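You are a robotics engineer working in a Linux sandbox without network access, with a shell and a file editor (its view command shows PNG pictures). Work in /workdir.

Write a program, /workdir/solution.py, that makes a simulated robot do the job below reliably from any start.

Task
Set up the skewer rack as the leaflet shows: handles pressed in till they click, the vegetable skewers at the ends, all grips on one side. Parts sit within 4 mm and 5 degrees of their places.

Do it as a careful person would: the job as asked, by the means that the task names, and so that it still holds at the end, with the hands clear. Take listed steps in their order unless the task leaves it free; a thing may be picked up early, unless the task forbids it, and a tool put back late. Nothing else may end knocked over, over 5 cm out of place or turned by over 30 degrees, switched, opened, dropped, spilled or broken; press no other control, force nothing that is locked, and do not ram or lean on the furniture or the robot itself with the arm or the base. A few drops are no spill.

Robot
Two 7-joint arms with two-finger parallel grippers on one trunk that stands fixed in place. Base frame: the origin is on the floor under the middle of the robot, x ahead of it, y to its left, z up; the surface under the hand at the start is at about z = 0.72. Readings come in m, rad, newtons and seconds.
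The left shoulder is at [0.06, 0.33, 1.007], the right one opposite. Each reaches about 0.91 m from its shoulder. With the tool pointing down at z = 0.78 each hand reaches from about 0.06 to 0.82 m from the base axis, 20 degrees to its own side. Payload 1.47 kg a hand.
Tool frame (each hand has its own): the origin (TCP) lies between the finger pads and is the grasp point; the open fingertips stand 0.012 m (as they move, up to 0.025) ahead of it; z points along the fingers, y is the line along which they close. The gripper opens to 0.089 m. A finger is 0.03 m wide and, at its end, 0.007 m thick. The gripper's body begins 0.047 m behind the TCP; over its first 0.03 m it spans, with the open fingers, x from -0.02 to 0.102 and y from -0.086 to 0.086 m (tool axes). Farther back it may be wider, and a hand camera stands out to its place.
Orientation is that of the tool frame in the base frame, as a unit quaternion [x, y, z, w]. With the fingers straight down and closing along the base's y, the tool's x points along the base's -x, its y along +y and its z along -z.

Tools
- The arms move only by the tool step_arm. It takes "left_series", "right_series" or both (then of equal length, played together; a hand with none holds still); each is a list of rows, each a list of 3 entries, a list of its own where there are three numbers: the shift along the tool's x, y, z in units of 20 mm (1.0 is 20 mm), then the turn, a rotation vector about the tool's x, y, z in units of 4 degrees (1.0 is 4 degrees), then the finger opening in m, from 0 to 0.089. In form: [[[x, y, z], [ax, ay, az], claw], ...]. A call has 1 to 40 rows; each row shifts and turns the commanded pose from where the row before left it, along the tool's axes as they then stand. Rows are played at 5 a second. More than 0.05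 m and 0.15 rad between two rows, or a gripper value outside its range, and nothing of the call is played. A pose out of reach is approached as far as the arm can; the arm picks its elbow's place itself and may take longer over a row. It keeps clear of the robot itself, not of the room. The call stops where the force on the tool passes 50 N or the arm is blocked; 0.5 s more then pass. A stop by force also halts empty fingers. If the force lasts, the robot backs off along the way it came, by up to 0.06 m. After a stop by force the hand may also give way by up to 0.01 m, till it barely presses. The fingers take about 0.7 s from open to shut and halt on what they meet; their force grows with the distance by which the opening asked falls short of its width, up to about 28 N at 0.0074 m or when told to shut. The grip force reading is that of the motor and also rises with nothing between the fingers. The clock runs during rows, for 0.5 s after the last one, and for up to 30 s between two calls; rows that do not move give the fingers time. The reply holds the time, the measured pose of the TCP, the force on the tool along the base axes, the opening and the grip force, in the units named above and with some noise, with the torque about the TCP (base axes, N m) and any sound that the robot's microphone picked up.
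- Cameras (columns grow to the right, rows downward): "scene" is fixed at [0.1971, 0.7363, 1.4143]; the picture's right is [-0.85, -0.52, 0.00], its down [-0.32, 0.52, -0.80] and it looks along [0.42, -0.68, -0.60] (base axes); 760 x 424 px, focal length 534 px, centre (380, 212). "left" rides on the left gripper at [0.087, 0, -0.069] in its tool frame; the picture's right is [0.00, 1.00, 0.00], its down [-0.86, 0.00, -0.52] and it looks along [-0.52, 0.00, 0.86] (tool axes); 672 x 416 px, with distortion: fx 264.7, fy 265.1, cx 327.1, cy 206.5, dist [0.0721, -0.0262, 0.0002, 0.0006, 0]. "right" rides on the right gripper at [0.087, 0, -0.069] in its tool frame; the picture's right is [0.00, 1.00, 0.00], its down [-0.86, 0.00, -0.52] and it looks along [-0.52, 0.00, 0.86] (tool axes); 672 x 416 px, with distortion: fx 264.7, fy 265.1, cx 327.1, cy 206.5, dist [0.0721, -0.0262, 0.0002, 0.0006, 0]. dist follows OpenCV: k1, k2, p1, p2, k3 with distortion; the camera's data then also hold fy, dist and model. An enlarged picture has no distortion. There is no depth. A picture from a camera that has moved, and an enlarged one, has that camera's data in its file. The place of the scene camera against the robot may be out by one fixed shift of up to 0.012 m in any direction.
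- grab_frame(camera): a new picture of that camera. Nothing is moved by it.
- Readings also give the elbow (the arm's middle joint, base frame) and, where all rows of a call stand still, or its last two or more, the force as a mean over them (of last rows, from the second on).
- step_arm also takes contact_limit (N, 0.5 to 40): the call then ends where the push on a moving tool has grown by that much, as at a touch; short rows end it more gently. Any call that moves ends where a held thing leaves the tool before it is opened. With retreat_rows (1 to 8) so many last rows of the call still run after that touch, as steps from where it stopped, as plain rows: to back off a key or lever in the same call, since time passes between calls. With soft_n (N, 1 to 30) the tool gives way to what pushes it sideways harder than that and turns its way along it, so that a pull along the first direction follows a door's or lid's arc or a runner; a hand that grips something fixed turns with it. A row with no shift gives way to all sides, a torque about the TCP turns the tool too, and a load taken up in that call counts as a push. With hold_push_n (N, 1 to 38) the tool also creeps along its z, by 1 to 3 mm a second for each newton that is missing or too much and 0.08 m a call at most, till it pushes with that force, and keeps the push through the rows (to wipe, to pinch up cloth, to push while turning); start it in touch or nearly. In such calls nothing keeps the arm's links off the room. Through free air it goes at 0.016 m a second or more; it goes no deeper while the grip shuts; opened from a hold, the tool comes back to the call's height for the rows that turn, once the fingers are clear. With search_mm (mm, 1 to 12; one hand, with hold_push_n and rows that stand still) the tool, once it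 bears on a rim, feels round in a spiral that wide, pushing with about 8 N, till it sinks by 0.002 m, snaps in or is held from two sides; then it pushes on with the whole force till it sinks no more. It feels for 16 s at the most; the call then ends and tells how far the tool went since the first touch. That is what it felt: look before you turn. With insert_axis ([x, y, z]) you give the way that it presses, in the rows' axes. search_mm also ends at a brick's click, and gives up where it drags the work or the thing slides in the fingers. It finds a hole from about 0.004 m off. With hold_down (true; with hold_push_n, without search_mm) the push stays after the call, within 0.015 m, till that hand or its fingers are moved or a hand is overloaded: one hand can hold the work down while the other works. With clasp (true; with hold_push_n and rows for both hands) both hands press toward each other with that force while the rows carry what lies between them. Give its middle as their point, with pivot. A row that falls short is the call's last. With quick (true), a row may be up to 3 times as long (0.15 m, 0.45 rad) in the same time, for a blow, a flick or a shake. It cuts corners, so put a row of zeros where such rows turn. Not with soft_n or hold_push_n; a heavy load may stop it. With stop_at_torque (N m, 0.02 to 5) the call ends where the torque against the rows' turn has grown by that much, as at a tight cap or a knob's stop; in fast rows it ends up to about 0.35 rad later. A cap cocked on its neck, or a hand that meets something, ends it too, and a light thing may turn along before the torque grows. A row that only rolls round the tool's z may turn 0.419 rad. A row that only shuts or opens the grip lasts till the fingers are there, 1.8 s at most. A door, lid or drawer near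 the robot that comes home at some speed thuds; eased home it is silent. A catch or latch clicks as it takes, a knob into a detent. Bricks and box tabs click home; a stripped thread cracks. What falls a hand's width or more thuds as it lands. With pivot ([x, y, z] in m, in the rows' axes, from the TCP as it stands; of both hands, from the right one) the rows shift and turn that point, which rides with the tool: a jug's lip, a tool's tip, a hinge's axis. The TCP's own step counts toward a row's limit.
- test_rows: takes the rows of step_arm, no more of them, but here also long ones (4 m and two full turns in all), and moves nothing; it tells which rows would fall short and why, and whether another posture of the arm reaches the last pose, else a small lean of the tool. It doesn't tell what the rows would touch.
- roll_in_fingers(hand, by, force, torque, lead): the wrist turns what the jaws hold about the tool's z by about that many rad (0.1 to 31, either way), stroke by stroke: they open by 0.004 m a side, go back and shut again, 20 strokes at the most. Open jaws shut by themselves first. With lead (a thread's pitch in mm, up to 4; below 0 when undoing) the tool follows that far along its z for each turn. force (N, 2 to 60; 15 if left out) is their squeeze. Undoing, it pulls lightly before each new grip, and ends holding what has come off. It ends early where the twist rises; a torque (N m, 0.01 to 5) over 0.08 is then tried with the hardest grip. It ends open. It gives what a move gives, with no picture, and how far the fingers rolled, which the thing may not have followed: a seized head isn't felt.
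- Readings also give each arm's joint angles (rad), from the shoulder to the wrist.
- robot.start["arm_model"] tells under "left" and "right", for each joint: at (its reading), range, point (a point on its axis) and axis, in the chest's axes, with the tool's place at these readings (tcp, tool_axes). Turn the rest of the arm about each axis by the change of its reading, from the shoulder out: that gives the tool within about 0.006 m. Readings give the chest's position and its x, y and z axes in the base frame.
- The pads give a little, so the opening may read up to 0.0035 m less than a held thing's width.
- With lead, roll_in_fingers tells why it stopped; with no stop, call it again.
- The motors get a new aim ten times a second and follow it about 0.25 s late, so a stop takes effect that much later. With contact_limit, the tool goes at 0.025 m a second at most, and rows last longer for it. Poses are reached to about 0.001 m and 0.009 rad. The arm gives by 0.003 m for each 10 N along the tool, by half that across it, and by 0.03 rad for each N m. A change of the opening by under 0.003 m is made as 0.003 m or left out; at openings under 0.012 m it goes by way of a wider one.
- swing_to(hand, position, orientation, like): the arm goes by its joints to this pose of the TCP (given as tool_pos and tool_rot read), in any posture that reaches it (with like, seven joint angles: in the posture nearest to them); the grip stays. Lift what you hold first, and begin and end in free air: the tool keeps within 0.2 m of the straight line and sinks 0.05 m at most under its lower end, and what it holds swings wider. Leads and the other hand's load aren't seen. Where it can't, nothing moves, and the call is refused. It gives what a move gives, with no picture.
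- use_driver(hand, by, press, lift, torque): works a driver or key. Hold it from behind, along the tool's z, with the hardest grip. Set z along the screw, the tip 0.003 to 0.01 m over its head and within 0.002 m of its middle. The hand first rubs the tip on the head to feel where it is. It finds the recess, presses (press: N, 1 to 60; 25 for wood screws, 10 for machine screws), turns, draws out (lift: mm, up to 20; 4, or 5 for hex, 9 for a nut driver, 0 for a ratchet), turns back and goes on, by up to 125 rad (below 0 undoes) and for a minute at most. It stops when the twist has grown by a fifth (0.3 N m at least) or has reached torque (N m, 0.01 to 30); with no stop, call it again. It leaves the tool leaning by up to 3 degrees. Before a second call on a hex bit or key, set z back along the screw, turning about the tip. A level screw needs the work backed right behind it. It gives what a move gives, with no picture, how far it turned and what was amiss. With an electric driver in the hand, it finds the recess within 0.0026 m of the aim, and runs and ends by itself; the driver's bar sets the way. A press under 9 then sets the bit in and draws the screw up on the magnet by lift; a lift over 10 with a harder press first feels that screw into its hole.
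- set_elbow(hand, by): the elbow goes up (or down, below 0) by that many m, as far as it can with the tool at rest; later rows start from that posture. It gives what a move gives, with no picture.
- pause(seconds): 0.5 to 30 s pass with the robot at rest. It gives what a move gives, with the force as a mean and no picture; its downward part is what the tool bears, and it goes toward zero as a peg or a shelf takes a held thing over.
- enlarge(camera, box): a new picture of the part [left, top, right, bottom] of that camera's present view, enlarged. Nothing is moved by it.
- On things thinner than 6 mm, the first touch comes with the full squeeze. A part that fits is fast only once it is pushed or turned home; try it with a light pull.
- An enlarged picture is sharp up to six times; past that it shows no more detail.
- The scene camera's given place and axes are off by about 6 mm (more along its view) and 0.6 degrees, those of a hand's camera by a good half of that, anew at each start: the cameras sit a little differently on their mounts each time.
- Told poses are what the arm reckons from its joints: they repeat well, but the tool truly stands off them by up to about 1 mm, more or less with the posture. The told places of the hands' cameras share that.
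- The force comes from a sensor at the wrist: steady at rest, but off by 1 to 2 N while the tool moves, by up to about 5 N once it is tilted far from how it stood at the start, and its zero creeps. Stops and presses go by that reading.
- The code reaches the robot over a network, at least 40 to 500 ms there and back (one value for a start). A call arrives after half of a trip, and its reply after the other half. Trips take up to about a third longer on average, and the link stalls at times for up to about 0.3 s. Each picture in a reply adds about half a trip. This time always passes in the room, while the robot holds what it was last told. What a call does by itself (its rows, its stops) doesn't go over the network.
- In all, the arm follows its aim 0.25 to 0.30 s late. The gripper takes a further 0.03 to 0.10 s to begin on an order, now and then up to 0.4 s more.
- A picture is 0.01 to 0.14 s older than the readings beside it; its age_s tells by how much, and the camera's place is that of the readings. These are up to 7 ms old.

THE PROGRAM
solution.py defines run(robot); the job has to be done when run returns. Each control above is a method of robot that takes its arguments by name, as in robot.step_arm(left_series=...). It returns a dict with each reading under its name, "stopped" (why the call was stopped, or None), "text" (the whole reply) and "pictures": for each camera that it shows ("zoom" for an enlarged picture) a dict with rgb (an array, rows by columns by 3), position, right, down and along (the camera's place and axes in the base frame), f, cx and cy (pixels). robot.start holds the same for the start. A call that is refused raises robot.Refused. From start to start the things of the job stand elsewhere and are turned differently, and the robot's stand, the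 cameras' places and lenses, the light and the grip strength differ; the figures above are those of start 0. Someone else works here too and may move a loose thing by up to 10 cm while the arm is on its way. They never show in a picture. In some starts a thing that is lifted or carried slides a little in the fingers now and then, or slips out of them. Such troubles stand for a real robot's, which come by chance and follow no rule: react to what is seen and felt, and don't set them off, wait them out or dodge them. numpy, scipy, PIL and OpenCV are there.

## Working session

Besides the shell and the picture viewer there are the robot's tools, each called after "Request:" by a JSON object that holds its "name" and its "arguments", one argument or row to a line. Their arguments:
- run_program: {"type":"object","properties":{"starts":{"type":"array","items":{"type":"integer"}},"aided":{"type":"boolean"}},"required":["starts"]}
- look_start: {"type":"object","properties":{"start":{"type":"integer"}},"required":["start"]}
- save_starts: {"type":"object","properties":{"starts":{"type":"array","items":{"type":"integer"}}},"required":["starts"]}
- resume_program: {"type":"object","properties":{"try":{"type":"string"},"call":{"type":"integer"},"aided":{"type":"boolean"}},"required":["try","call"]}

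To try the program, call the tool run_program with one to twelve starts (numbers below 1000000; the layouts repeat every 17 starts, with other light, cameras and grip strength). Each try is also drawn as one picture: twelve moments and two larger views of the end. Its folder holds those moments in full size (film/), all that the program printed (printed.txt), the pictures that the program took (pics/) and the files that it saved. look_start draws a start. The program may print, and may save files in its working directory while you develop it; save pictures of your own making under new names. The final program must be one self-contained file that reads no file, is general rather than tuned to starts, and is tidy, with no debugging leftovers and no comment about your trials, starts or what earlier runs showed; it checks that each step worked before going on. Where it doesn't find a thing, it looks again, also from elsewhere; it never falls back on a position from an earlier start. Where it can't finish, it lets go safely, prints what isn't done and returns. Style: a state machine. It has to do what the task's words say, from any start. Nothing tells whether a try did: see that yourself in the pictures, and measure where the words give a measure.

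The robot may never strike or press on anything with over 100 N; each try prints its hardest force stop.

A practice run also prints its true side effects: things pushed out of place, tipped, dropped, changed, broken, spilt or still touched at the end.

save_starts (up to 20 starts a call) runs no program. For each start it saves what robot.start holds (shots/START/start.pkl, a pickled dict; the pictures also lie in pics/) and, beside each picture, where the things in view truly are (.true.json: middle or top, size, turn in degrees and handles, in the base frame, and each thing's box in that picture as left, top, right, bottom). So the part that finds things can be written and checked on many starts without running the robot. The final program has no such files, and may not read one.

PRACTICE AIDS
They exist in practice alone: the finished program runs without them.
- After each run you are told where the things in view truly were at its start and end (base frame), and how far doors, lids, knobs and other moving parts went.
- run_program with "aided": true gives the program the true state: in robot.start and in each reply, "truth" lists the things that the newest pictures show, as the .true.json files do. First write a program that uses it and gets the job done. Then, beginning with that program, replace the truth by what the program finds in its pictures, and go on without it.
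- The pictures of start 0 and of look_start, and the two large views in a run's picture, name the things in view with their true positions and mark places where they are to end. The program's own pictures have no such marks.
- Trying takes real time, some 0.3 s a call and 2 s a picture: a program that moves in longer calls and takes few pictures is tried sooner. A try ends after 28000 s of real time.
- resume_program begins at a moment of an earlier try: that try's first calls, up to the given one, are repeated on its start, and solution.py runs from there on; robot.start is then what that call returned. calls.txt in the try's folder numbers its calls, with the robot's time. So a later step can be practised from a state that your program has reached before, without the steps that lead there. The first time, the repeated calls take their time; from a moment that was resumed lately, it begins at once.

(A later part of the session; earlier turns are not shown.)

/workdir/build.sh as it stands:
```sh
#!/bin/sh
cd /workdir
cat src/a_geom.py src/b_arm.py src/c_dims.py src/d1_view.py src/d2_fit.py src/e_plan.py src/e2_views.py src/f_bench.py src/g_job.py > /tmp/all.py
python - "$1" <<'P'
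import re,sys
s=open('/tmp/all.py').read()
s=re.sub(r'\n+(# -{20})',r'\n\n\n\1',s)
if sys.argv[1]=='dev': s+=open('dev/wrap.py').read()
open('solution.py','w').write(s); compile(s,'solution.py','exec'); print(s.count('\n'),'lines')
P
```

```bash
cd /workdir && cat src/g_job.py
```

```text
# -------------------------------------------------------------------------------------- the job

@dataclass(frozen=True)
class Handling:
    name: str
    opening: float       # of the fingers on their way to the part
    release: float       # of the fingers as they let it go
    thickness: float     # what they read while they hold it
    pinch: float         # how far ahead of the TCP they hold it
    mouth: float         # its height over the seat as it meets the rim
    entered: float       # its height over the seat once it is surely past the rim
    lowest: float        # how low the fingers can take it
    slide: np.ndarray    # how far it may lie off in the fingers
    play: np.ndarray     # how far it may sit off its seat

    def is_between(self, arm):
        """Whether the shut fingers read as they do with the part between them."""
        return abs(arm.width - self.thickness) < max(0.0018, 0.25 * self.thickness)


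HANDLING = {
    "pan": Handling("drip pan", 0.024, 0.016, 0.003, 0.014, 0.016, 0.011, 0.005,
                    doubt((3, 0.5, 3), (5, 3, 0.7)), doubt(3.7, (3.5, 2.5, 4))),
    "rail": Handling("rail", 0.024, 0.020, 0.003, 0.010, 0.014, 0.008, -0.003,
                     doubt((3, 0.3, 3), (0.7, 3, 0.3)), doubt(3.7, (7, 2.5, 2))),
    "handle": Handling("handle", 0.038, 0.036, 0.0155, 0.006, 0.013, 0.007, -0.003,
                       doubt((2.5, 0.3, 2), (4, 3, 0.7)), doubt(3.7, 5)),
    **{kind: Handling(f"{kind} skewer", 0.028, 0.023, 0.0107, 0.016, 0.011, 0.008, -0.003,
                      doubt((3, 0.3, 2), (2, 3, 0.7)), doubt((3, 3.7, 5), (20, 3.5, 3))) for kind in SKEWERS}}
FLAT_HANDLING = {"rail": replace(HANDLING["rail"], opening=0.076, release=0.076, thickness=0.059, pinch=0.015),
                 "handle": replace(HANDLING["handle"], opening=0.018, release=0.024, thickness=0.005, pinch=0.018)}
# A skewer that has fallen may lie on its blade's edge. Let go halfway between flat and on edge, it tips flat.
TIPS = ((0, -45 * DEG), (0, 45 * DEG), (1, -39 * DEG), (1, 39 * DEG), (4.5, 0.0))    # cost and roll
ASIDES = (0.0, -0.006, 0.006)    # of the open fingers, so that one fits between two skewers that lie close
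SAG = 22 * DEG           # how far a skewer may sink in the fingers on its way
STANDBY = 0.09           # how high over its post the watching hand waits for a skewer to pass
HOVER = 0.011            # above the rim, while the cameras measure
EASY_REACH = 0.752       # from the left shoulder to the far handle, seen from above
LONGEST_PULL = 0.044     # on the base
SIDE_STEPS = 0.0012 * np.array([0 * X, 0 * X, Y, -Y, X, -X])    # off the seat, for one insertion after another
SIDEWAYS_GIVE = 0.00022  # how far to yield for each newton
HEAVIEST = 4.6           # newtons; no part weighs more
PATIENCE = 8             # setbacks for one step of the leaflet


class Job:
    """The state machine. Each state is a method that returns the next one.

    After calibrate, survey and make_room, each part goes through choose, approach, grasp, lift,
    carry, align, insert, press (handles only), let_go and check. A last survey inspects the skewers before
    finish. A setback leads to recover, a second one with the same hold on a skewer to put_back, and too
    many to give_up. A part that has fallen goes through seek and reach instead of approach, through
    hand_over if it lay on its side, and through tip_over if it is a skewer.
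    """

    def __init__(self, robot):
        self.bench, self.refusal = Bench(robot), robot.Refused
        self.steps = []                 # the kinds and seats of the leaflet, in its order
        self.part = self.worker = self.hold = self.seat = None
        self.tip = 0.0                  # the roll at which the part is to be let go
        self.relay = None               # where the other hand takes the part over, and its hold
        self.held = None                # the pose of the part in the tool's frame, while it is held
        self.misses = []                # the tool's poses at which the part could not be taken
        self.tare = np.zeros(3)
        self.surveyed = False           # whether the rack has been surveyed since it was last touched
        self.setbacks = collections.Counter()
        self.approaches = self.insertions = self.fumbles = 0

    def run(self):
        state = self.calibrate
        while state is not None:
            try:
                state = state()
            except (Setback, self.refusal) as trouble:
                state = self.set_back(f"{state.__name__}: {trouble}")

    def set_back(self, reason):
        print(reason)
        self.setbacks[len(self.todo)] += 1
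        return self.recover if self.setbacks[len(self.todo)] <= PATIENCE else self.give_up

    @property
    def todo(self):
        return [(kind, seats) for kind, seats in self.steps
                if not any(seat is part.seat for seat in seats for part in self.bench.parts)]

    @property
    def handling(self):
        return (FLAT_HANDLING if self.relay else HANDLING)[self.part.kind]

    def aim(self, height=0.0, roll=0.0):
        """The tool's pose that has the held part so high over its seat."""
        return raised(self.bench.base @ self.seat @ pose(roll=roll) @ inverse(self.held), height)

    def take(self, held):
        """Notes how the part lies in the fingers, or that they are empty."""
        self.held, self.worker.cargo = held, []
        if held is not None:
            sags = (0, SAG) if self.part.kind in SKEWERS else (0,)
            self.worker.cargo = np.vstack([apply(held @ pose(pitch=sag), self.part.model.corners) for sag in sags])

    def is_holding(self):
        return self.held is not None and self.handling.is_between(self.worker)

    def keep_hold(self):
        if not self.is_holding():
            raise Setback(f"the {self.handling.name} has left the fingers")

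    def sits(self, kind, seat, body):
        """Whether a fitted body shows a part in its seat."""
        return np.all(abs(between(self.bench.base @ seat, body.pose)) < HANDLING[kind].play)

    def calibrate(self):
        for arm in self.bench.arms:
            self.bench.adjust_camera(arm)
        return self.survey

    def survey(self):
        """Measures the base's pose, and whether the skewers and the latest part sit in their seats."""
        bench = self.bench
        if not bench.calibrated:
            arms = bench.arms
        elif self.held is not None:
            arms = [self.worker.other]
        else:
            arms = [bench.right if not self.todo or self.todo[0][0] in SKEWERS else bench.left]
        views = bench.survey(arms)
        self.surveyed = True
        for part in bench.parts:
            if part.seat is None or not (part.kind in SKEWERS or part is self.part):
                continue
            others = [Body(bench.model("base", part), bench.base)]
            body, score = refine(views, part.model, bench.base @ part.seat, 0.8 * HANDLING[part.kind].play, others)
            if score < FAINT or not self.sits(part.kind, part.seat, body):
                part.seat, part.pose, part.fallen, part.disputes = None, body.pose, True, part.disputes + 1
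                return self.set_back(f"survey: the {HANDLING[part.kind].name} is not in its seat")
        if self.held is not None:
            return self.carry
        return self.choose if self.steps else self.make_room

    def make_room(self):
        """Lays out the steps, and draws the base a little closer if its far end is beyond easy reach."""
        bench, arm = self.bench, self.bench.left
        ends = apply(bench.base, [(-HOLE[0], 0, 0), (HOLE[0], 0, 0)])
        excess = np.linalg.norm((ends - arm.shoulder)[:, :2], axis=1).max() - EASY_REACH
        if excess < 0:
            self.steps = leaflet_steps(bench.base, *bench.arms)
            return self.choose
        self.worker, self.surveyed = arm, False
        way = unit((arm.shoulder * (1, 0.45, 1) - bench.base[:3, 3]) * (1, 1, 0))
        hold = bench.base @ min(base_holds(), key=lambda hold: effort(arm, bench.base @ hold)
                                + 3 * abs(np.cross(unit(bench.base[:3, :3] @ hold[:3, 3] * (1, 1, 0)), way)[2]))
        bench.make_way(arm, hold)
        arm.opening = 0.055
        arm.travel(raised(hold, 0.04))
        if bench.base_has_moved(bench.look(arm)):
            raise Setback("the base is not where it was")
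        if arm.feel(hold, 4) and arm.pose[2, 3] > hold[2, 3] + 0.004:
            raise Setback("the fingers met something above the base")
        arm.grip(0)
        self.steps = leaflet_steps(bench.base, *bench.arms)
        arm.nudge(way * min(excess + 0.025, LONGEST_PULL), stride=0.006)
        arm.grip(0.055)
        arm.rise(0.11)
        return self.survey

    def choose(self):
        """Picks the next part, and looks for it if its place is not known."""
        bench, todo = self.bench, self.todo
        if not todo:
            return self.finish if self.surveyed else self.survey
        if bench.holder is None:
            bench.move_holder(bench.locate("holder"))
        kind = todo[0][0]
        spare = [part for part in bench.parts if part.kind == kind and part.seat is None]
        if not spare:
            spare = [Part(kind, frame) for frame in bench.search(kind, sum(wanted == kind for wanted, _ in todo))]
            spare = spare or [Part(kind, pose(*AREAS[FIRST_LOOK[kind]], TABLE), fallen=True)]
            bench.parts += spare
        self.part = min(spare, key=lambda part: (not part.fallen, length(part.pose[:2, 3] - bench.base[:2, 3])))
        self.relay, self.approaches = None, 0
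        return self.seek if self.part.fallen else self.approach

    def plan(self):
        """Settles which arm takes the part, how it holds it and which way round it is seated."""
        bench, part, seats, plans = self.bench, self.part, self.todo[0][1], []
        ways, opening = holds(part.kind, part.fallen, part.fallen * part.pose[2, 0]), HANDLING[part.kind].opening
        rolled = part.fallen and part.kind in SKEWERS and gap(part.model, part.pose, bench.base @ seats[0]) > 0.025
        endings = list(itertools.product(seats, TIPS if rolled else [(0, 0.0)]))
        places = [(cost, bench.base @ seat, bench.base @ seat @ pose(roll=tip)) for seat, (cost, tip) in endings]
        around, beside_seat = obstacles(bench.fixtures(part) + bench.loose(part)), obstacles(bench.rack())
        for arm in sorted(bench.arms, key=lambda arm: length(part.pose[:3, 3] - arm.shoulder)):
            if arm.sign * part.pose[1, 3] < -FAR_SIDE:
                continue
            cost, hold, place = best_plan(arm, ways, opening, part.pose, places, around, beside_seat, self.misses)
            plans.append((cost + 3 * (part.kind in SKEWERS and arm is bench.left), hold, place, arm, None))
            if not part.fallen and np.isfinite(cost):
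                break
            if part.fallen and part.kind in FLAT_HANDLING:
                flat = FLAT_HANDLING[part.kind]
                cost, hold, meeting = best_plan(arm, flat_holds(part.kind), flat.opening, part.pose,
                                                meeting_places(arm), around, obstacles([]), self.misses)
                if np.isfinite(cost):
                    giver = apply(meeting @ hold, hand_model(flat.thickness, with_camera=True).filling(0.004))
                    further, second, place = best_plan(arm.other, ways, opening, meeting, places, giver, beside_seat)
                    plans.append((cost + further + 3, hold, place, arm, (meeting, second)))
        cost, self.hold, place, self.worker, self.relay = min(plans, key=lambda plan: plan[0])
        if not np.isfinite(cost):
            raise Setback(f"no arm can take the {self.handling.name} to its seat")
        self.seat, (_, self.tip) = next(ending for ending, each in zip(endings, places) if each[-1] is place)

    def seek(self):
        """Looks for a part that has fallen: where it got lost, and then all over the table."""
        bench, part, seats = self.bench, self.part, self.todo[0][1]
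        first = apply(part.pose, part.model.middle) if part.lost is None else part.lost
        for place in [first, *sorted(ALL_OVER, key=lambda place: length(place - first[:2]))[:9]]:
            body = bench.find_fallen(part, place, seats[0])
            if body is not None:
                part.pose, part.lost = body.pose, None
                if part.kind != "handle" and part.disputes < 2:
                    part.seat = next((seat for seat in seats if self.sits(part.kind, seat, body)), None)
                return self.reach if part.seat is None else self.survey
        raise Setback(f"the {self.handling.name} is nowhere to be seen")

    def reach(self):
        """Comes down slowly over a part that has fallen."""
        self.plan()
        worker, goal = self.worker, self.part.pose @ self.hold
        self.bench.make_way(worker, goal)
        worker.opening = self.handling.opening
        worker.travel(raised(lead_in(goal), 0.06), slack=0.04)
        if worker.feel(lead_in(goal), 4):
            self.misses.append(goal)
            raise Setback(f"the hand met something above the {self.handling.name}")
        return self.grasp

    def approach(self):
        """Comes down over the part and looks at it from two heights; begins anew if it has been moved."""
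        bench, part, views = self.bench, self.part, []
        self.approaches += 1
        if self.approaches > 4:
            raise Setback(f"the views of the {self.handling.name} do not agree")
        self.plan()
        bench.make_way(self.worker, part.pose @ self.hold)
        self.worker.opening = self.handling.opening
        self.worker.travel(raised(part.pose @ self.hold, 0.11), slack=0.04)
        for height in (0.11, 0.04):
            if views:
                self.worker.go(raised(part.pose @ self.hold, height))
            views.append(bench.look(self.worker, None if height > 0.1 else apply(part.pose, part.model.corners)))
            earlier = part.pose
            bench.track_part(views[-1], part)
            if gap(part.model, earlier, part.pose) > (0.02 if height > 0.1 else 0.008):
                return self.approach
        body = Body(part.model, part.pose, RESTING if part.slot is None else IN_SLOT)
        level = footprint(part.pose) @ LYING[part.kind]
        if gap(part.model, level, part.pose) < 0.004:
            body = Body(part.model, level, doubt((4, 4, 0.4), (0.2, 0.2, 2)))
        fit(views, [body], bench.fixtures(part))
        part.pose = body.pose
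        return self.grasp

    def close_on(self, arm, frame, hold, handling):
        """Feels the way to a hold on a part and shuts the fingers; gives the part's pose in the tool's frame."""
        goal = frame @ hold
        arm.go(lead_in(goal))
        if arm.feel(goal, 4):
            if arm.pose[2, 3] > goal[2, 3] + 0.004:
                raise Setback(f"the fingers met something above the {handling.name}")
            arm.nudge(0.0015 * UP)
        arm.grip(0)
        if not handling.is_between(arm):
            raise Setback(f"the fingers missed the {handling.name}")
        return shifted(inverse(hold), -between(goal, arm.pose)[:3] * (1, 0, 1))

    def grasp(self):
        """Takes the part; a skewer with the fingers where they have most room, and elsewhere after a miss."""
        frames = [self.part.pose @ pose(y=aside) for aside in (ASIDES if self.part.kind in SKEWERS else (0.0,))]
        hand, around = hand_model(self.handling.opening, with_camera=False), obstacles(self.bench.loose(self.part))
        frames.sort(key=lambda frame: crowding(hand, frame @ self.hold, around))
        frame = frames[len(self.misses) % len(frames)]
        self.misses.append(self.part.pose @ self.hold)
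        self.tare, self.surveyed = self.worker.force, False
        self.take(self.close_on(self.worker, frame, self.hold, self.handling))
        return self.lift

    def lift(self):
        """Lifts the part a little, and sets it down again if something else comes along."""
        worker, start = self.worker, self.worker.pose
        self.part.slot = None
        worker.go(raised(start, 0.03), stride=0.015)
        if -self.push()[2] > HEAVIEST:
            worker.go(start, stride=0.005)
            worker.grip(self.handling.release)
            raise Setback(f"something hangs on the {self.handling.name}")
        self.misses, self.insertions, self.fumbles = [], 0, 0
        if self.part.fallen:
            self.bench.park(worker)
        else:
            self.part.origin = self.part.pose
        return self.carry

    def hand_over(self):
        """Holds the part out, and has the other hand take it the way that it can be seated."""
        bench, part, giver, taker = self.bench, self.part, self.worker, self.worker.other
        (meeting, hold), handling = self.relay, HANDLING[part.kind]
        bench.park(taker)
        giver.travel(meeting @ inverse(self.held), stride=0.03)
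        taker.opening, views = handling.opening, []
        try:
            for back in (0.11, 0.05):
                taker.go(giver.pose @ self.held @ hold @ pose(z=-back))
                self.keep_hold()
                views += [bench.look(arm, apply(giver.pose, giver.cargo)) for arm in (giver, taker)]
                pinch = apply(inverse(self.held), self.handling.pinch * Z)
                body = refine(views, part.model, giver.pose @ self.held, doubt(2.5, 5), pivot=pinch)[0]
                self.take(inverse(giver.pose) @ body.pose)
            held = self.close_on(taker, body.pose, hold, handling)
        except Setback:
            taker.grip(handling.opening)
            taker.go(taker.pose @ pose(z=-0.06), slack=0.04)
            raise
        giver.grip(self.handling.release)
        self.take(None)
        self.worker, self.relay, part.pose = taker, None, footprint(part.pose)
        self.take(held)
        giver.go(giver.pose @ pose(z=-0.08), stride=0.02, slack=0.04)
        bench.park(giver)
        bench.park(taker)
        return self.carry

    def post_watcher(self):
        """Brings the free hand over the post from which its camera sees the seat from the side; gives that post."""
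        watcher, place = self.worker.other, self.bench.base @ self.seat
        watcher.opening = WIDE_OPEN
        target = np.r_[apply(place, self.part.model.corners).mean(axis=0)[:2], TABLE + 0.045]
        for post in side_views(watcher, self.aim(), target, place[:3, 0])[:12]:
            standby = raised(post, STANDBY * (self.part.kind in SKEWERS))
            if watcher.can_go(*watcher.route(standby), post):
                watcher.travel(standby, slack=0.04)
                return post
        raise Setback(f"the {watcher.side} arm finds no place to watch from")

    def carry(self):
        """Takes the part over the rack and, if the base is still there, down to its seat."""
        bench, worker, part = self.bench, self.worker, self.part
        if self.relay:
            return self.hand_over
        post = self.post_watcher()
        self.keep_hold()
        worker.go(*worker.route(self.aim())[:-1], stride=0.03, slack=0.04)
        self.keep_hold()
        view = bench.look(worker.other, apply(bench.base, bench.model("base").corners))
        if not self.surveyed and bench.base_has_moved(view, [Body(part.model, worker.pose @ self.held)]):
            return self.survey
        if worker.feel(self.aim(self.handling.mouth + HOVER), 3):
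            worker.go(raised(worker.pose, HOVER))
        if part.kind in SKEWERS:
            worker.other.go(post, slack=0.04)
        return self.align

    def measure(self, part):
        """Fits a part near its seat to new pictures from both hands, and gives its support."""
        bench, others = self.bench, self.bench.rack(without=self.part)
        corners = np.vstack([part.corners(), apply(bench.base @ self.seat, part.model.corners)])
        margin = np.vstack([corners + offset for offset in 0.025 * np.vstack([np.eye(3), -np.eye(3)])])
        side, top = views = [bench.look(self.worker.other, margin), bench.look(self.worker, margin)]
        side.slip.spread, top.slip.spread = 3 * POSTURE_DOUBT, 1.5 * POSTURE_DOUBT
        rack, base = Body(bench.model("base", self.part), bench.base, SURVEYED), Body(MODELS["base"], bench.base)
        home_in([side], rack, [part])
        moved = gap(base.model, rack.pose, base.pose) > 0.008 or support([side], rack, [part]) < FAINT
        if moved and not self.surveyed:
            raise Setback("the base is not where it was")
        side.shift(rack.pose, base.pose)
        fit(views, [base], [part, *others], (0.002, 0.001), [side.slip, top.slip])
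        home_in(views, part, [base, *others])
        fit(views, [base, part], others, (0.0015, 0.001, 0.001), [side.slip, top.slip])
        return support(views, part, [base, *others])

    def align(self):
        """Measures how the part lies in the fingers and brings it right over its seat."""
        worker, handling, model = self.worker, self.handling, self.part.model
        for _ in range(4):
            worker.grip(0)
            self.keep_hold()
            part = Body(model, worker.pose @ self.held, handling.slide, apply(inverse(self.held), handling.pinch * Z))
            if self.measure(part) < TRACE:
                raise Setback(f"the {handling.name} does not show in the fingers")
            self.take(inverse(worker.pose) @ part.pose)
            goal = self.aim(handling.mouth + HOVER)
            if gap(model, part.pose, goal @ self.held) < 0.005:
                return self.insert
            worker.go(goal)
        raise Setback(f"the {handling.name} does not come to rest over its seat")

    def height(self):
        return self.worker.pose[2, 3] - self.aim()[2, 3]

    def push(self):
        return self.worker.force - self.tare

    def sink(self, depth):
        """Goes down a little, yielding to what pushes sideways; gives the move."""
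        offset = np.r_[np.clip(self.push()[:2] * SIDEWAYS_GIVE, -0.002, 0.002), -depth]
        self.worker.nudge(offset)
        return offset

    def insert(self):
        """Lowers the part into its seat by feel; if it lands on the rim, lifts it for another look."""
        worker, handling = self.worker, self.handling
        offset = (self.bench.base @ self.seat)[:3, :3] @ SIDE_STEPS[self.insertions % len(SIDE_STEPS)]
        start = shifted(self.aim(handling.mouth + 0.004), offset)
        worker.go(start)
        worker.settle(start, apply(self.held, self.part.model.corners[::2]))
        self.tare, worker.clicked, self.surveyed = worker.force, False, False
        if worker.feel(shifted(self.aim(handling.lowest), offset), 2.5, stride=0.002) and self.part.kind == "pan":
            worker.nudge(0.0015 * UP)    # so that the outer finger does not scrape on the base
        for _ in range(7):
            if self.height() < handling.lowest + 0.006 or self.push()[2] > 6:
                break
            self.sink(0.003)
        self.keep_hold()
        if self.height() < handling.entered:
            return self.press if self.part.kind == "handle" else self.tip_over if self.tip else self.let_go
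        self.insertions += 1
        worker.go(raised(worker.pose, 0.008), self.aim(handling.mouth + HOVER), stride=0.008)
        if self.insertions % 3 == 0:
            raise Setback(f"the {handling.name} does not enter its seat")
        return self.align

    def press(self):
        """Presses the handle down till it clicks."""
        for _ in range(3):
            moves = []
            while not self.worker.clicked and self.push()[2] < 41 and len(moves) < 18:
                moves.append(self.sink(0.0035 if self.push()[2] < 35 else 0.002))
            if moves:
                self.worker.nudge(-0.85 * np.sum(moves, axis=0), stride=0.008)
            if self.worker.clicked:
                return self.let_go
        raise Setback("the handle does not click")

    def tip_over(self):
        """Rolls a skewer about its own axis in the notches, so that it tips flat as it is let go."""
        worker = self.worker
        self.bench.withdraw(worker.other)
        worker.go(*[self.aim(0.003, roll) for roll in np.linspace(0, self.tip, 7)], stride=0.008)
        worker.feel(self.aim(0.001, self.tip), 2.5, stride=0.002)
        self.keep_hold()
        return self.let_go

    def let_go(self):
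        """Opens the fingers and leaves. A press or a tip may have shifted other things, so it calls for a survey."""
        self.worker.grip(self.handling.release)
        self.take(None)
        self.part.seat = self.seat
        if self.part.kind == "handle" or self.tip:
            self.part = None
        self.worker.rise(0.11)
        return self.survey if self.part is None else self.check

    def check(self):
        """Looks whether the part sits in its seat."""
        body = Body(self.part.model, self.bench.base @ self.seat, 0.8 * self.handling.play)
        if self.measure(body) < FAINT or not self.sits(self.part.kind, self.seat, body):
            raise Setback(f"the {self.handling.name} does not seem to sit in its seat")
        self.part = None
        return self.choose

    def recover(self):
        """Keeps a part that is still held, or else clears the hand; then takes stock of the rack."""
        worker = self.worker
        if self.held is not None and not self.is_holding():
            self.part.fallen, self.part.lost = True, apply(worker.pose @ self.held, self.part.model.middle)
            self.take(None)
        if self.held is not None:
            self.bench.park(worker.other)
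            self.fumbles += 1
            if self.fumbles % 2 == 0 and self.part.kind in SKEWERS and self.part.origin is not None:
                return self.put_back
        elif worker is not None and worker.pose[2, 3] < CLEAR_HEIGHT + 0.06:
            worker.grip(worker.opening or min(worker.width + 0.016, WIDE_OPEN))
            worker.rise(0.11)
        return self.survey

    def put_back(self):
        """Lays a badly held skewer back where it first lay, along an arc about its tip, which may hang down."""
        worker, part = self.worker, self.part
        hold = pose(roll=-np.arctan(self.hold[2, 1] / self.hold[1, 1])) @ self.hold
        sags = np.linspace(65 * DEG, 0, 8)
        arc = [part.origin @ pose(x=SKEWER_TIP * (1 - np.cos(sag)), z=SKEWER_TIP * np.sin(sag)) @ hold for sag in sags]
        if worker.sign * part.origin[1, 3] < -FAR_SIDE or not worker.can_go(*arc):
            return self.survey
        worker.rise(max(0.03, arc[0][2, 3] - worker.pose[2, 3]))
        worker.go(arc[0], stride=0.02, slack=0.04)
        worker.play(worker.rows(arc[1:], 0.005), contact_limit=6)
        worker.grip(self.handling.release)
        self.take(None)
        part.pose, part.fallen, self.surveyed = part.origin, True, False
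        worker.rise(0.11)
        return self.survey

    def give_up(self):
        """Sets a part that is still held down where it came from, or else right below the hand."""
        worker = self.worker
        for go_back in (True, False):
            try:
                if self.is_holding():
                    if go_back:
                        self.bench.make_way(worker, self.part.pose)
                        worker.travel(raised(self.part.pose @ inverse(self.held), 0.03), stride=0.03)
                    worker.feel(raised(worker.pose, TABLE - worker.pose[2, 3]), 5)
                    worker.grip(self.handling.release)
                    self.take(None)
                    worker.rise(0.11)
            except (Setback, self.refusal) as trouble:
                print(f"give_up: {trouble}")
        return self.finish

    def finish(self):
        for arm in self.bench.arms:
            try:
                self.bench.park(arm)
            except (Setback, self.refusal) as trouble:
                print(f"finish: {trouble}")
        missing = [HANDLING[kind].name for kind, _ in self.todo] if self.steps else ["all parts"]
        print("Not in place: " + ", ".join(missing) if missing else "The skewer rack is set up.")
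        return None


def run(robot):
    Job(robot).run()
```

```bash
cd /workdir && cat src/e_plan.py && cat src/f_bench.py
```

```text
# -------------------------------------------------------------------------- how to hold a part

def wall_hold(x, y, top, depth, flip, pitch):
    """The tool's pose on an upright wall; the pads' lowest corner is this deep below its top."""
    frame = pose(x, y, top - depth + PAD_HALF_WIDTH * abs(np.sin(pitch)), flip, 0, np.pi)
    return frame @ pose(x=0.4 * depth * np.sin(pitch), pitch=pitch) @ pose(z=-FINGERTIP)


def bar_hold(x, z, overlap, flip, pitch, roll):
    """The tool's pose on a level bar; the fingertips reach this far past its axis."""
    return pose(x, 0, z, flip, 0, np.pi + roll) @ pose(pitch=pitch) @ pose(z=overlap - FINGERTIP)


def holds(kind, fallen, slope):
    """The ways to hold a part for seating it, as (cost, pose of the tool in the part's frame).

    A part that has fallen may call for awkward ones. A skewer that slopes up is held higher and deeper.
    """
    flips, found = (0.0, np.pi), []
    if kind == "pan":
        for side, flip, pitch, x in itertools.product((-1, 1), flips, range(0, 45, 5), (0, 0.02, 0.04)):
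            depth = 0.017 + 0.005 * np.sin(pitch * DEG)
            hold = wall_hold(-x * np.cos(flip), side * 0.057, PAN[2], depth, flip, pitch * DEG)
            found.append(((pitch / 25) ** 2 + (x / 0.025) ** 2, hold))
    elif kind == "rail":
        for flip, pitch, x in itertools.product(flips, range(-10, 40, 5), (0, -0.03, 0.03) if fallen else (0,)):
            found.append(((pitch / 20) ** 2 + (x / 0.03) ** 2, wall_hold(x, 0, RAIL[2], 0.029, flip, pitch * DEG)))
    elif kind == "handle":
        for flip, pitch, roll in itertools.product(flips, range(-10, 25, 5), range(-30, 35, 5)):
            hold = bar_hold(0, HANDLE_GRIP_HEIGHT, 0.019, flip, pitch * DEG, roll * DEG)
            found.append(((pitch / 15) ** 2 + (roll / 15) ** 2, hold))
    else:
        for flip, pitch, roll in itertools.product(flips[:1 + fallen], range(-16 * fallen, 20, 4), range(-16, 20, 4)):
            overlap = 0.009 - PAD_HALF_WIDTH * abs(np.sin(pitch * DEG)) - 0.018 * abs(np.sin(roll * DEG))
            if overlap > 0.0038:
                x, overlap = 0.002 + 0.014 * max(slope, 0), min(overlap + 0.01 * abs(slope), 0.009)
                hold = bar_hold(x, 0, overlap, flip, pitch * DEG, roll * DEG)
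                found.append(((pitch / 12) ** 2 + (roll / 12) ** 2 + flip, hold))
    return sorted(found, key=lambda entry: entry[0])


def flat_holds(kind):
    """The ways to pick up what lies on its side: a rail by its edges, a handle by a post or a pin."""
    found = []
    for face, flip, side in itertools.product((-1, 1), (0, np.pi), (-1, 1)):
        onto = pose(roll=face * np.pi / 2) @ pose(yaw=flip)
        if kind == "rail":
            found += [((x / 0.04) ** 2, pose(side * x, 0, RAIL[2] / 2) @ onto @ pose(z=-0.0135)) for x in (0.03, 0.05)]
        else:
            places = ((0.7, 0.035), (1.0, 0.047), (2.5, -0.005))
            for (cost, z), pitch, roll in itertools.product(places, (-20, 0, 20), (-25, 0, 25)):
                lean = pose(yaw=np.pi / 2, roll=roll * DEG) @ pose(pitch=pitch * DEG)
                hold = pose(side * HOLE[1], 0, z) @ onto @ lean @ pose(z=0.007 - FINGERTIP)
                found.append((cost + (pitch / 20) ** 2 + (roll / 20) ** 2, hold))
    return found


def meeting_places(giver):
    """Poses in the air at which a part leans toward the arm that is to take it over, as (cost, pose)."""
    return [(0, pose(0.46, 0, TABLE + 0.19, yaw * DEG, 0, giver.sign * 45 * DEG) @ pose(yaw=flip))
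            for yaw, flip in itertools.product((0, -20, 20), (0, np.pi))]


def base_holds():
    """The ways to take the base by one of its walls."""
    sides = [wall_hold(0, y, BASE[2], 0.011, flip, pitch * DEG)
             for y, flip, pitch in itertools.product((-SLOT_Y, SLOT_Y), (0, np.pi), (0, 10))]
    ends = [pose(x, yaw=np.pi / 2) @ wall_hold(0, 0, BASE[2], 0.011, flip, 0)
            for x, flip in itertools.product((-0.122, 0.122), (0, np.pi))]
    return sides + ends


def leaflet_steps(base, left, right):
    """The parts in the leaflet's order, each with the poses on the base that it may have.

    Of two like parts the far one comes first, and the skewers' grips face the right arm.
    """
    def far_first(points, arm):
        return sorted(points, key=lambda point: -length(apply(base, point) - arm.shoulder))

    floor, flips = RECESS[2], (0, np.pi)
    steps = [("pan", [pose(0, 0, floor, flip) for flip in flips])]
    for point in far_first([(0, -SLOT_Y, floor), (0, SLOT_Y, floor)], left):
        steps.append(("rail", [pose(*point, flip) for flip in flips]))
    for point in far_first([(-HOLE[0], 0, 0.009), (HOLE[0], 0, 0.009)], left):
        steps.append(("handle", [pose(*point, flip - np.pi / 2) for flip in flips]))
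    side = far_first([-Y, Y], right)[1][1]
    for kind, notches in (("lamb", NOTCHES[1:-1]), ("vegetable", (NOTCHES[0], NOTCHES[-1]))):
        for point in far_first([(x, side * np.mean(FOOD), 0.058) for x in notches], right):
            steps.append((kind, [pose(*point, -side * np.pi / 2)]))
    return steps


def lead_in(goal):
    """The pose from which the open fingers slide onto a hold, as nearly from above as they can."""
    return shifted(goal, 0.032 * unit(UP - goal[2, 1] * goal[:3, 1]))


def effort(arm, frame):
    """The strain of working at a pose and just above it."""
    return max(arm.strain(frame), arm.strain(raised(frame, 0.08))) if frame[2, 2] < -0.5 else np.inf


def obstacles(bodies):
    """Points all through the bodies."""
    return np.vstack([np.zeros((0, 3))] + [apply(body.pose, body.model.filling()) for body in bodies])


def crowding(hand, frame, around):
    """A cost for how many of the points around, and how much of the table, lie within the hand at a pose."""
    lowest = min(apply(frame, list(itertools.product(*box.T)))[:, 2].min() for box in hand.boxes)
    return 2 * np.sqrt(Body(hand, frame).contains(around, 0.001).sum()) + 1000 * max(0.0, TABLE - lowest)


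def best_plan(arm, ways, opening, source, places, around_source, around_places, misses=()):
    """The cost of the best way to take a part from its source to one of the places, its hold and that place.

    Ways and places come with their own costs, and a place may be led up to by other poses of the part.
    It shuns the tool's poses at which the part has been missed.
    """
    hand, plans = hand_model(opening, with_camera=True), [(np.inf, None, None)]
    for cost, hold in ways:
        grasp = source @ hold
        cost += effort(arm, grasp) + sum(3 for miss in misses if length(between(miss, grasp) / doubt(15, 12)) < 1)
        if np.isfinite(cost):
            cost += crowding(hand, grasp, around_source)
            for further, *earlier, place in places:
                strain = max(effort(arm, frame @ hold) for frame in [*earlier, place])
                strain += further + 0.1 * abs(arm.twist(place @ hold) - arm.twist(grasp))
                if np.isfinite(strain):
                    plans.append((cost + strain + crowding(hand, place @ hold, around_places), hold, place))
    return min(plans, key=lambda plan: plan[0])
# ------------------------------------------------------------------------- what is on the table

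SKEWERS = ("lamb", "vegetable")
AREAS = {"middle": (0.60, 0.03), "left": (0.68, 0.33), "right": (0.62, -0.29)}
ALL_OVER = list(itertools.product((0.35, 0.55, 0.75), (-0.42, -0.21, 0.0, 0.21, 0.42)))
FAR_SIDE = 0.17                              # a hand that crosses farther would meet the other one
FIRST_LOOK = {"base": "middle", "holder": "left", "pan": "left", "lamb": "right", "vegetable": "right"}
LYING = collections.defaultdict(pose, {kind: pose(z=0.017) for kind in SKEWERS})
FALLEN = {"pan": ((0, -12, 12), (0, 12, 24), 0.04),      # pitches and rolls in degrees, and the greatest height
          "rail": ((0,), (24, 46, 68, 90, 110), 0.04),
          "handle": ((0, -25, 25), (30, 60, 88, 115), 0.04),
          **{kind: ((0, -8, 8, -16, 16, -25, 25), (0,), 0.07) for kind in SKEWERS}}
CLEAR, FAIR, FAINT = 0.62, 0.45, 0.32        # support for a thing that is surely, probably or possibly there
TRACE = 0.24                                 # support for a thing that the fingers feel
STANDING, FOUND = 0.34, 0.42                 # credit for a fallen part in a slot or seat, and elsewhere
MOUNT_DOUBT = doubt((3, 3, 8), 0.4)
POSTURE_DOUBT = doubt(0.4, 0.08)             # of a camera, between two postures of its arm
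ROUGH = doubt((5, 5, 10), (0.6, 0.6, 3))     # of a thing seen by a camera whose mount is not known yet
RESTING = doubt((4, 4, 1.5), (0.5, 0.7, 2))
SURVEYED = doubt(1.5, 0.15)
IN_SLOT = doubt((1.5, 1.2, 0.7), (2, 0.4, 0.7))


@dataclass(eq=False)
class Part:
    kind: str
    pose: np.ndarray
    slot: np.ndarray = None    # its pose in the holder, as long as it stands there
    seat: np.ndarray = None    # its pose on the base, once it is there
    fallen: bool = False       # whether it may lie anyhow
    lost: np.ndarray = None    # the point at which the fingers were found to have lost it
    origin: np.ndarray = None  # the pose in which it was first picked up
    disputes: int = 0          # how often a survey has found it out of its seat

    @property
    def model(self):
        return MODELS[self.kind]


def apart(first, second):
    """Whether two sightings are of different things."""
    return length(np.subtract(*(apply(thing.pose, thing.model.middle) for thing in (first, second)))) > 0.02


class Bench:
    """What is known of the things on the table, and the ways of looking for them."""

    def __init__(self, robot):
        self.robot = robot
        self.left, self.right = self.arms = Arm(robot, "left"), Arm(robot, "right")
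        self.left.other, self.right.other = self.right, self.left
        self.mounts = {arm: Body(None, np.eye(4), MOUNT_DOUBT) for arm in self.arms}
        self.tints = {arm: np.ones(3) for arm in self.arms}    # how each camera shows grey
        self.calibrated = False
        self.base = self.holder = None
        self.parts = [Part(kind, None, slot) for kind, slots in STOWED.items() for slot in slots]

    def rack(self, without=None):
        """The bodies of the parts that sit on the base."""
        return [Body(part.model, self.base @ part.seat) for part in self.parts
                if part.seat is not None and part is not without]

    def model(self, kind, without=None):
        """The looks of a thing; the base and the holder with the parts that are on them."""
        if kind not in ("base", "holder"):
            return MODELS[kind]
        model = Model(MODELS[kind].period).include(MODELS[kind], pose())
        for part in self.parts:
            place = part.seat if kind == "base" else part.slot
            if place is not None and part is not without:
                model.include(part.model, place)
                model.period = max(model.period, part.model.period)
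        return model

    def fixtures(self, without=None):
        return [Body(self.model("base", without), self.base), Body(self.model("holder", without), self.holder)]

    def loose(self, without=None):
        """The bodies of the parts that lie about."""
        return [Body(part.model, part.pose) for part in self.parts
                if part.slot is None and part.seat is None and part is not without]

    def move_holder(self, frame):
        self.holder = footprint(frame)
        for part in self.parts:
            if part.slot is not None:
                part.pose = self.holder @ part.slot

    def look(self, arm, points=None):
        """A picture from a hand's camera, enlarged as far as it still shows the points."""
        lens = self.robot.start["pictures"][arm.side]
        size = np.array(lens["rgb"].shape[1::-1])
        low, high = np.zeros(2), size
        if points is not None:
            local = (apply(inverse(arm.pose), points) - CAMERA_PLACE) @ CAMERA_AXES
            pixels = lens["f"] * local[:, :2] / np.maximum(local[:, 2:], 0.03) + (lens["cx"], lens["cy"])
            low, high = np.clip([pixels.min(axis=0) - 22, pixels.max(axis=0) + 22], 0, size)
        half = size / 2 * np.clip(np.max((high - low) / size), 0.25, 1)
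        middle = np.clip((low + high) / 2, half, size - half)
        reply = self.robot.enlarge(camera=arm.side, box=np.round([*middle - half, *middle + half]).astype(int).tolist())
        hands = [Body(hand_model(each.width, with_camera=each is not arm), each.pose) for each in self.arms]
        return View(reply["pictures"]["zoom"], self.tints[arm], self.mounts[arm], hands)

    def nearest_arm(self, place):
        return self.left if place[1] > -0.05 else self.right

    def park(self, arm, aside=0.38):
        goal = view_from_above(arm, np.array([0.52, arm.sign * aside, TABLE]), 0.36, -arm.sign * 90 * DEG)
        if arm.flipped:
            arm.swing(goal)
        else:
            arm.travel(goal, slack=0.05)

    def withdraw(self, arm):
        """Parks an arm far out and with its elbow up, for the other one to lean over to its side."""
        self.park(arm, aside=0.56)
        arm.raise_elbow()

    def make_way(self, arm, goal):
        """Parks the other arm if it is near the place where this one is going, and rights a flipped wrist."""
        other, outline = arm.other, apply(goal, HAND_OUTLINE)
        spans = outline[:, None] - apply(other.pose, np.vstack([HAND_OUTLINE, *other.cargo]))
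        if np.max(other.sign * outline[:, 1]) > FAR_SIDE + 0.03:
            self.withdraw(other)
        elif np.linalg.norm(spans[..., :2], axis=2).min() < 0.12 or arm.sign * (other.pose[1, 3] - goal[1, 3]) > 0:
            self.park(other)
        if arm.flipped:
            self.park(arm)

    def look_down(self, arm, target, distance, twist, lean=0.0, points=None):
        goal = view_from_above(arm, target, distance, arm.sign * twist, lean)
        self.make_way(arm, goal)
        arm.opening = WIDE_OPEN
        arm.travel(goal, slack=0.06)
        return self.look(arm, points)

    def adjust_camera(self, arm):
        """Takes a camera's place on the hand from how it sees the fingertips, and its tint from the grey table.

        What lies on the table is redder than that.
        """
        table = np.array(list(itertools.product(np.arange(0.35, 0.8, 0.01), np.arange(-0.3, 0.3, 0.01), [TABLE])))
        views, colours = [], np.zeros((0, 3))
        for twist in (-30, -60, -90):
            view = self.look_down(arm, np.r_[AREAS[arm.side], TABLE] - 0.1 * X, 0.36, twist * DEG)
            colours = np.vstack([colours, view.colours(table) + 0.01])
            view.told, view.hands = inverse(arm.pose) @ view.told, []
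            views.append(view)
        colours /= colours.mean(axis=1, keepdims=True)
        self.tints[arm] = np.median(colours[colours[:, 0] <= np.median(colours[:, 0])], axis=0)
        tips, score = refine(views, MODELS["fingertips"], pose(), doubt(3, 0))
        if score > FAIR:
            lens = views[0].told
            pivot = apply(inverse(lens), 0.003 * Z)
            self.mounts[arm] = Body(None, inverse(tips.pose @ lens) @ lens, doubt(0.3, 0.4), pivot)

    def is_loose(self, view, body, kind):
        """Whether a sighting is of its kind rather than of a like one, and not of a part on the base."""
        if kind in SKEWERS and kind != max(SKEWERS, key=lambda name: support([view], Body(MODELS[name], body.pose))):
            return False
        return all(apart(body, other) for other in self.rack() if other.model is body.model)

    def search(self, kind, count=1, around=None, spread=RESTING):
        """Looks down on one part of the table after another; gives the poses at which the kind is seen."""
        first = AREAS[FIRST_LOOK[kind]] if around is None else tuple(around[:2])
        areas = sorted(set(AREAS.values()) - {first}, key=lambda area: length(np.subtract(area, first)))
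        model, others = self.model(kind), [] if kind in ("base", "holder") else self.fixtures()
        loaded = len(model.boxes) > len(MODELS[kind].boxes)
        enough = FAINT + 0.04 if around is not None else FAIR if loaded else CLEAR - 0.07
        for area, twist in [(first, -90), (first, 0), (first, 90), *itertools.product(areas, (-90, 0))]:
            arm, target = self.nearest_arm(area), np.r_[area, TABLE]
            if len(arm.cargo) and abs(area[1]) > FAR_SIDE:
                continue
            view, found = self.look_down(arm.other if len(arm.cargo) else arm, target, 0.42, twist * DEG), []
            frames = sweep([view], model, LYING[kind], target, 0.27, count + 3)
            for body, score in best_first(refine([view], model, frame, spread, others) for frame in frames):
                if score > enough and self.is_loose(view, body, kind) and all(apart(body, other) for other in found):
                    found.append(body)
            if found:
                return [body.pose for body in found[:count]]
        return []

    def locate(self, kind, **options):
        for frame in self.search(kind, **options):
            return frame
        raise Setback(f"no {kind} is to be seen")

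    def find_fallen(self, part, place, seat):
        """Looks from three sides, then closer, for a part that may lie anyhow near a place; its body or None."""
        model, (pitches, rolls, top), fixtures = part.model, FALLEN[part.kind], self.fixtures()
        turns = [pose(pitch=pitch * DEG, roll=roll * DEG) for pitch, roll in itertools.product(pitches, rolls)]
        shake = doubt((12, 2, 4), (0, 6, 2)) if part.kind in SKEWERS else doubt(3, (20, 10, 4))
        stowed = [Body(other.model, other.pose) for other in self.parts if other.slot is not None]
        twins = [body for body in stowed + self.rack() + self.loose(without=part)
                 if length(body.model.corners - model.corners) < 0.001]
        homes = [self.base @ seat] + [self.holder @ slot for slot in STOWED.get(part.kind, ())]
        views, frames = [], [part.pose, homes[0]]
        for distance, radius, grain in ((0.33, 0.15, 0.008), (0.27, 0.035, 0.005)):
            target = np.r_[place[:2], TABLE + 0.025]
            points = target + (radius + length(model.corners[0] - model.middle)) * np.array([X, Y, -X, -Y])
            views += [self.look_down(self.nearest_arm(place), target, distance, twist * DEG, lean * DEG, points)
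                      for twist, lean in ((-110, 20), (0, 0), (110, 20))]
            for home in homes if part.kind in STOWED else ():
                body = refine(views, model, home, 1.3 * IN_SLOT, fixtures)[0]
                if credit(views, body, fixtures, twins) > STANDING:
                    return body
            for turn in turns:
                attitude = raised(turn, -apply(turn, model.corners)[:, 2].min())
                heights = np.arange(0, top, 1.7 * grain)
                frames += sweep(views[-3:], model, attitude, target, radius, 25 // len(turns), heights, grain)
            body, score = likeliest(views, model, frames, shake, fixtures, twins)
            place, frames = apply(body.pose, model.middle), [body.pose]
        return body if score > FOUND and self.is_loose(views[-1], body, part.kind) else None

    def track(self, view, kind, frame, spread=RESTING, others=(), enough=FAIR):
        """Where a view shows a thing: where it was, or else somewhere around; None if it is not seen."""
        model = self.model(kind)
        best, score = refine([view], model, frame, spread, others)
        if score < CLEAR or kind == "pan":
            for found in sweep([view], model, inverse(footprint(frame)) @ frame, apply(frame, model.middle), 0.13, 3):
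                found = turned_like(found, frame, model)
                body, rival = refine([view], model, found, np.maximum(spread, RESTING), others)
                if rival > score + (0.01 if kind == "pan" else 0.05) and self.is_loose(view, body, kind):
                    best, score = body, rival
        return best.pose if score > enough and self.is_loose(view, best, kind) else None

    def track_part(self, view, part):
        """Brings a part's pose up to date from a close view."""
        if part.slot is not None:
            found = self.track(view, "holder", self.holder, enough=FAINT)
            if found is None:
                self.holder = None
                raise Setback("the holder is not where it was")
            self.move_holder(found)
            body, score = refine([view], part.model, part.pose, IN_SLOT, self.fixtures(part))
            found = body.pose if score > FAINT else None
        else:
            found = self.track(view, part.kind, part.pose, RESTING, self.fixtures(part))
        if found is None:
            part.slot, part.fallen = None, True
            if part.kind not in STOWED:
                self.parts.remove(part)
            raise Setback(f"the {part.kind} is not where it was")
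        part.pose = found
        self.parts = [other for other in self.parts if other is part or other.kind != part.kind
                      or other.seat is not None or apart(part, other)]

    def base_has_moved(self, view, others=()):
        found = self.track(view, "base", self.base, SURVEYED, others, FAINT)
        return found is None or gap(MODELS["base"], footprint(found), self.base) > 0.007

    def survey(self, arms):
        """Finds the base and views it from three sides with each arm; gives the views.

        The first survey also tells how the cameras sit on the hands.
        """
        spread, views = RESTING if self.calibrated else 1.5 * ROUGH, []
        found = self.locate("base", around=None if self.base is None else self.base[:3, 3], spread=spread)
        found = footprint(found if self.base is None else turned_like(found, self.base, MODELS["base"]))
        base = Body(MODELS["base"], found, doubt((20, 20, 0.3), (0.05, 0.05, 10)))
        self.base, corners = found, apply(found, self.model("base").corners)
        for arm, (twist, lean) in itertools.product(arms, ((-115, 0), (0, 25), (115, 0))):
            view = self.look_down(arm, raised(found, BASE[2])[:3, 3], 0.27, twist * DEG, lean * DEG, corners)
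            seen = self.track(view, "base", found, spread, enough=FAINT)
            if seen is None or gap(base.model, seen, found) > 0.04:
                raise Setback("the base is not where it was")
            view.slip.spread = POSTURE_DOUBT
            view.shift(seen, found)
            views.append(view)
        mounts = [] if self.calibrated else list(self.mounts.values())
        fit(views, [base], self.rack(), (0.003, 0.003, 0.002, 0.001, 0.001), [*mounts, *(view.slip for view in views)])
        discord = max(length(view.slip.departure() / POSTURE_DOUBT) for view in views)
        if discord > 8 or support(views, base, self.rack()) < FAIR:
            for mount in mounts:
                mount.pose = mount.guess
            raise Setback("the views of the base do not agree")
        self.base, self.calibrated = footprint(base.pose), True
        return views
```

```bash
cd /workdir && ./build.sh final && python dev/lint.py && cp solution.py dev/final_034.py && rm -rf src_v8 && cp -r src src_v8 && head -30 solution.py && cat dev/judge.py && head -3 dev/end027.txt
```

```text
1896 lines
undefined set()
unused {None}
attrs never read set()
attrs never set set()
long lines [] 1896
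"""Sets up the skewer rack: drip pan, rails, handles, lamb skewers, vegetable skewers.

The hand cameras find every thing by fitting a model of its edges and colours to their pictures.
One hand carries a part while the other watches from the side. Lengths are in metres, angles in
radians, and a pose is a 4 x 4 matrix.
"""
import collections
import contextlib
import functools
import itertools
from dataclasses import dataclass, replace

import cv2
import numpy as np
from scipy.spatial.transform import Rotation

TABLE = 0.72
UP = np.array([0.0, 0.0, 1.0])
DEG = np.pi / 180


class Setback(Exception):
    """A step did not work out."""


# ---------------------------------------------------------------------------------------- poses

def pose(x=0.0, y=0.0, z=0.0, yaw=0.0, pitch=0.0, roll=0.0):
    result = np.eye(4)
    result[:3, :3] = Rotation.from_euler("ZYX", [yaw, pitch, roll]).as_matrix()
# rows: start: base | pan | rail rail | handle handle | veg veg | lamb x4  (x y z yaw in mm / deg)
import sys,numpy as np
for line in open(sys.argv[1]):
    s,rest=line.split(':'); v=np.array(rest.replace('|',' ').replace(',',' ').split(),float).reshape(12,4)
    yaw=v[0,3]; h=v[4,:2]-v[5,:2]; a=np.arctan2(h[1],h[0]); a+=np.pi*np.round((np.radians(yaw)-a)/np.pi)
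    a=np.clip(a,np.radians(yaw-.5),np.radians(yaw+.5)); R=np.array([[np.cos(a),-np.sin(a)],[np.sin(a),np.cos(a)]])
    L=np.c_[(v[1:,:2]-v[0,:2])@R,v[1:,2]]; side=np.sign(L[5:,1].mean())
    sg=np.sign
    T=[(0,0,741)]+[(0,71*sg(p[1]),758) for p in L[1:3]]+[(128*sg(p[0]),0,767) for p in L[3:5]]+[(85*sg(p[0]),12.5*side,778) for p in L[5:7]]
    T+=[(min((-51,-17,17,51),key=lambda n:abs(n-p[0])),12.5*side,778) for p in L[7:]]
    d=np.linalg.norm(L-T,axis=1); t=abs((v[1:,3]-yaw+90)%180-90)
    ok=d.max()<4 and t.max()<5 and len(set(T))==11 and (L[3:5,2]<=767).all()
    print(s,'ok ' if ok else 'BAD','worst %.1f mm %d deg'%(d.max(),t.max()),d.round(1))
200: 519 74 731 41|519 75 741 42|565 19 758 -139,472 127 758 -139|422 -10 767 -140,616 157 767 41|591 119 778 41,463 7 778 40|565 96 778 41,540 74 778 41,488 30 778 41,514 52 778 40
201: 633 76 731 10|633 74 741 -170|646 4 758 -170,620 146 758 -170|507 53 767 10,759 99 767 10|719 78 778 10,553 48 778 10|686 72 778 10,653 65 778 10,586 55 778 10,619 61 778 10
202: 639 91 731 173|639 92 741 173|630 21 758 173,647 161 758 -7|512 106 767 -7,766 76 767 -7|721 69 778 -6,553 89 778 -7|586 84 778 -7,689 73 778 -7,620 80 778 -6,654 76 778 -7
```

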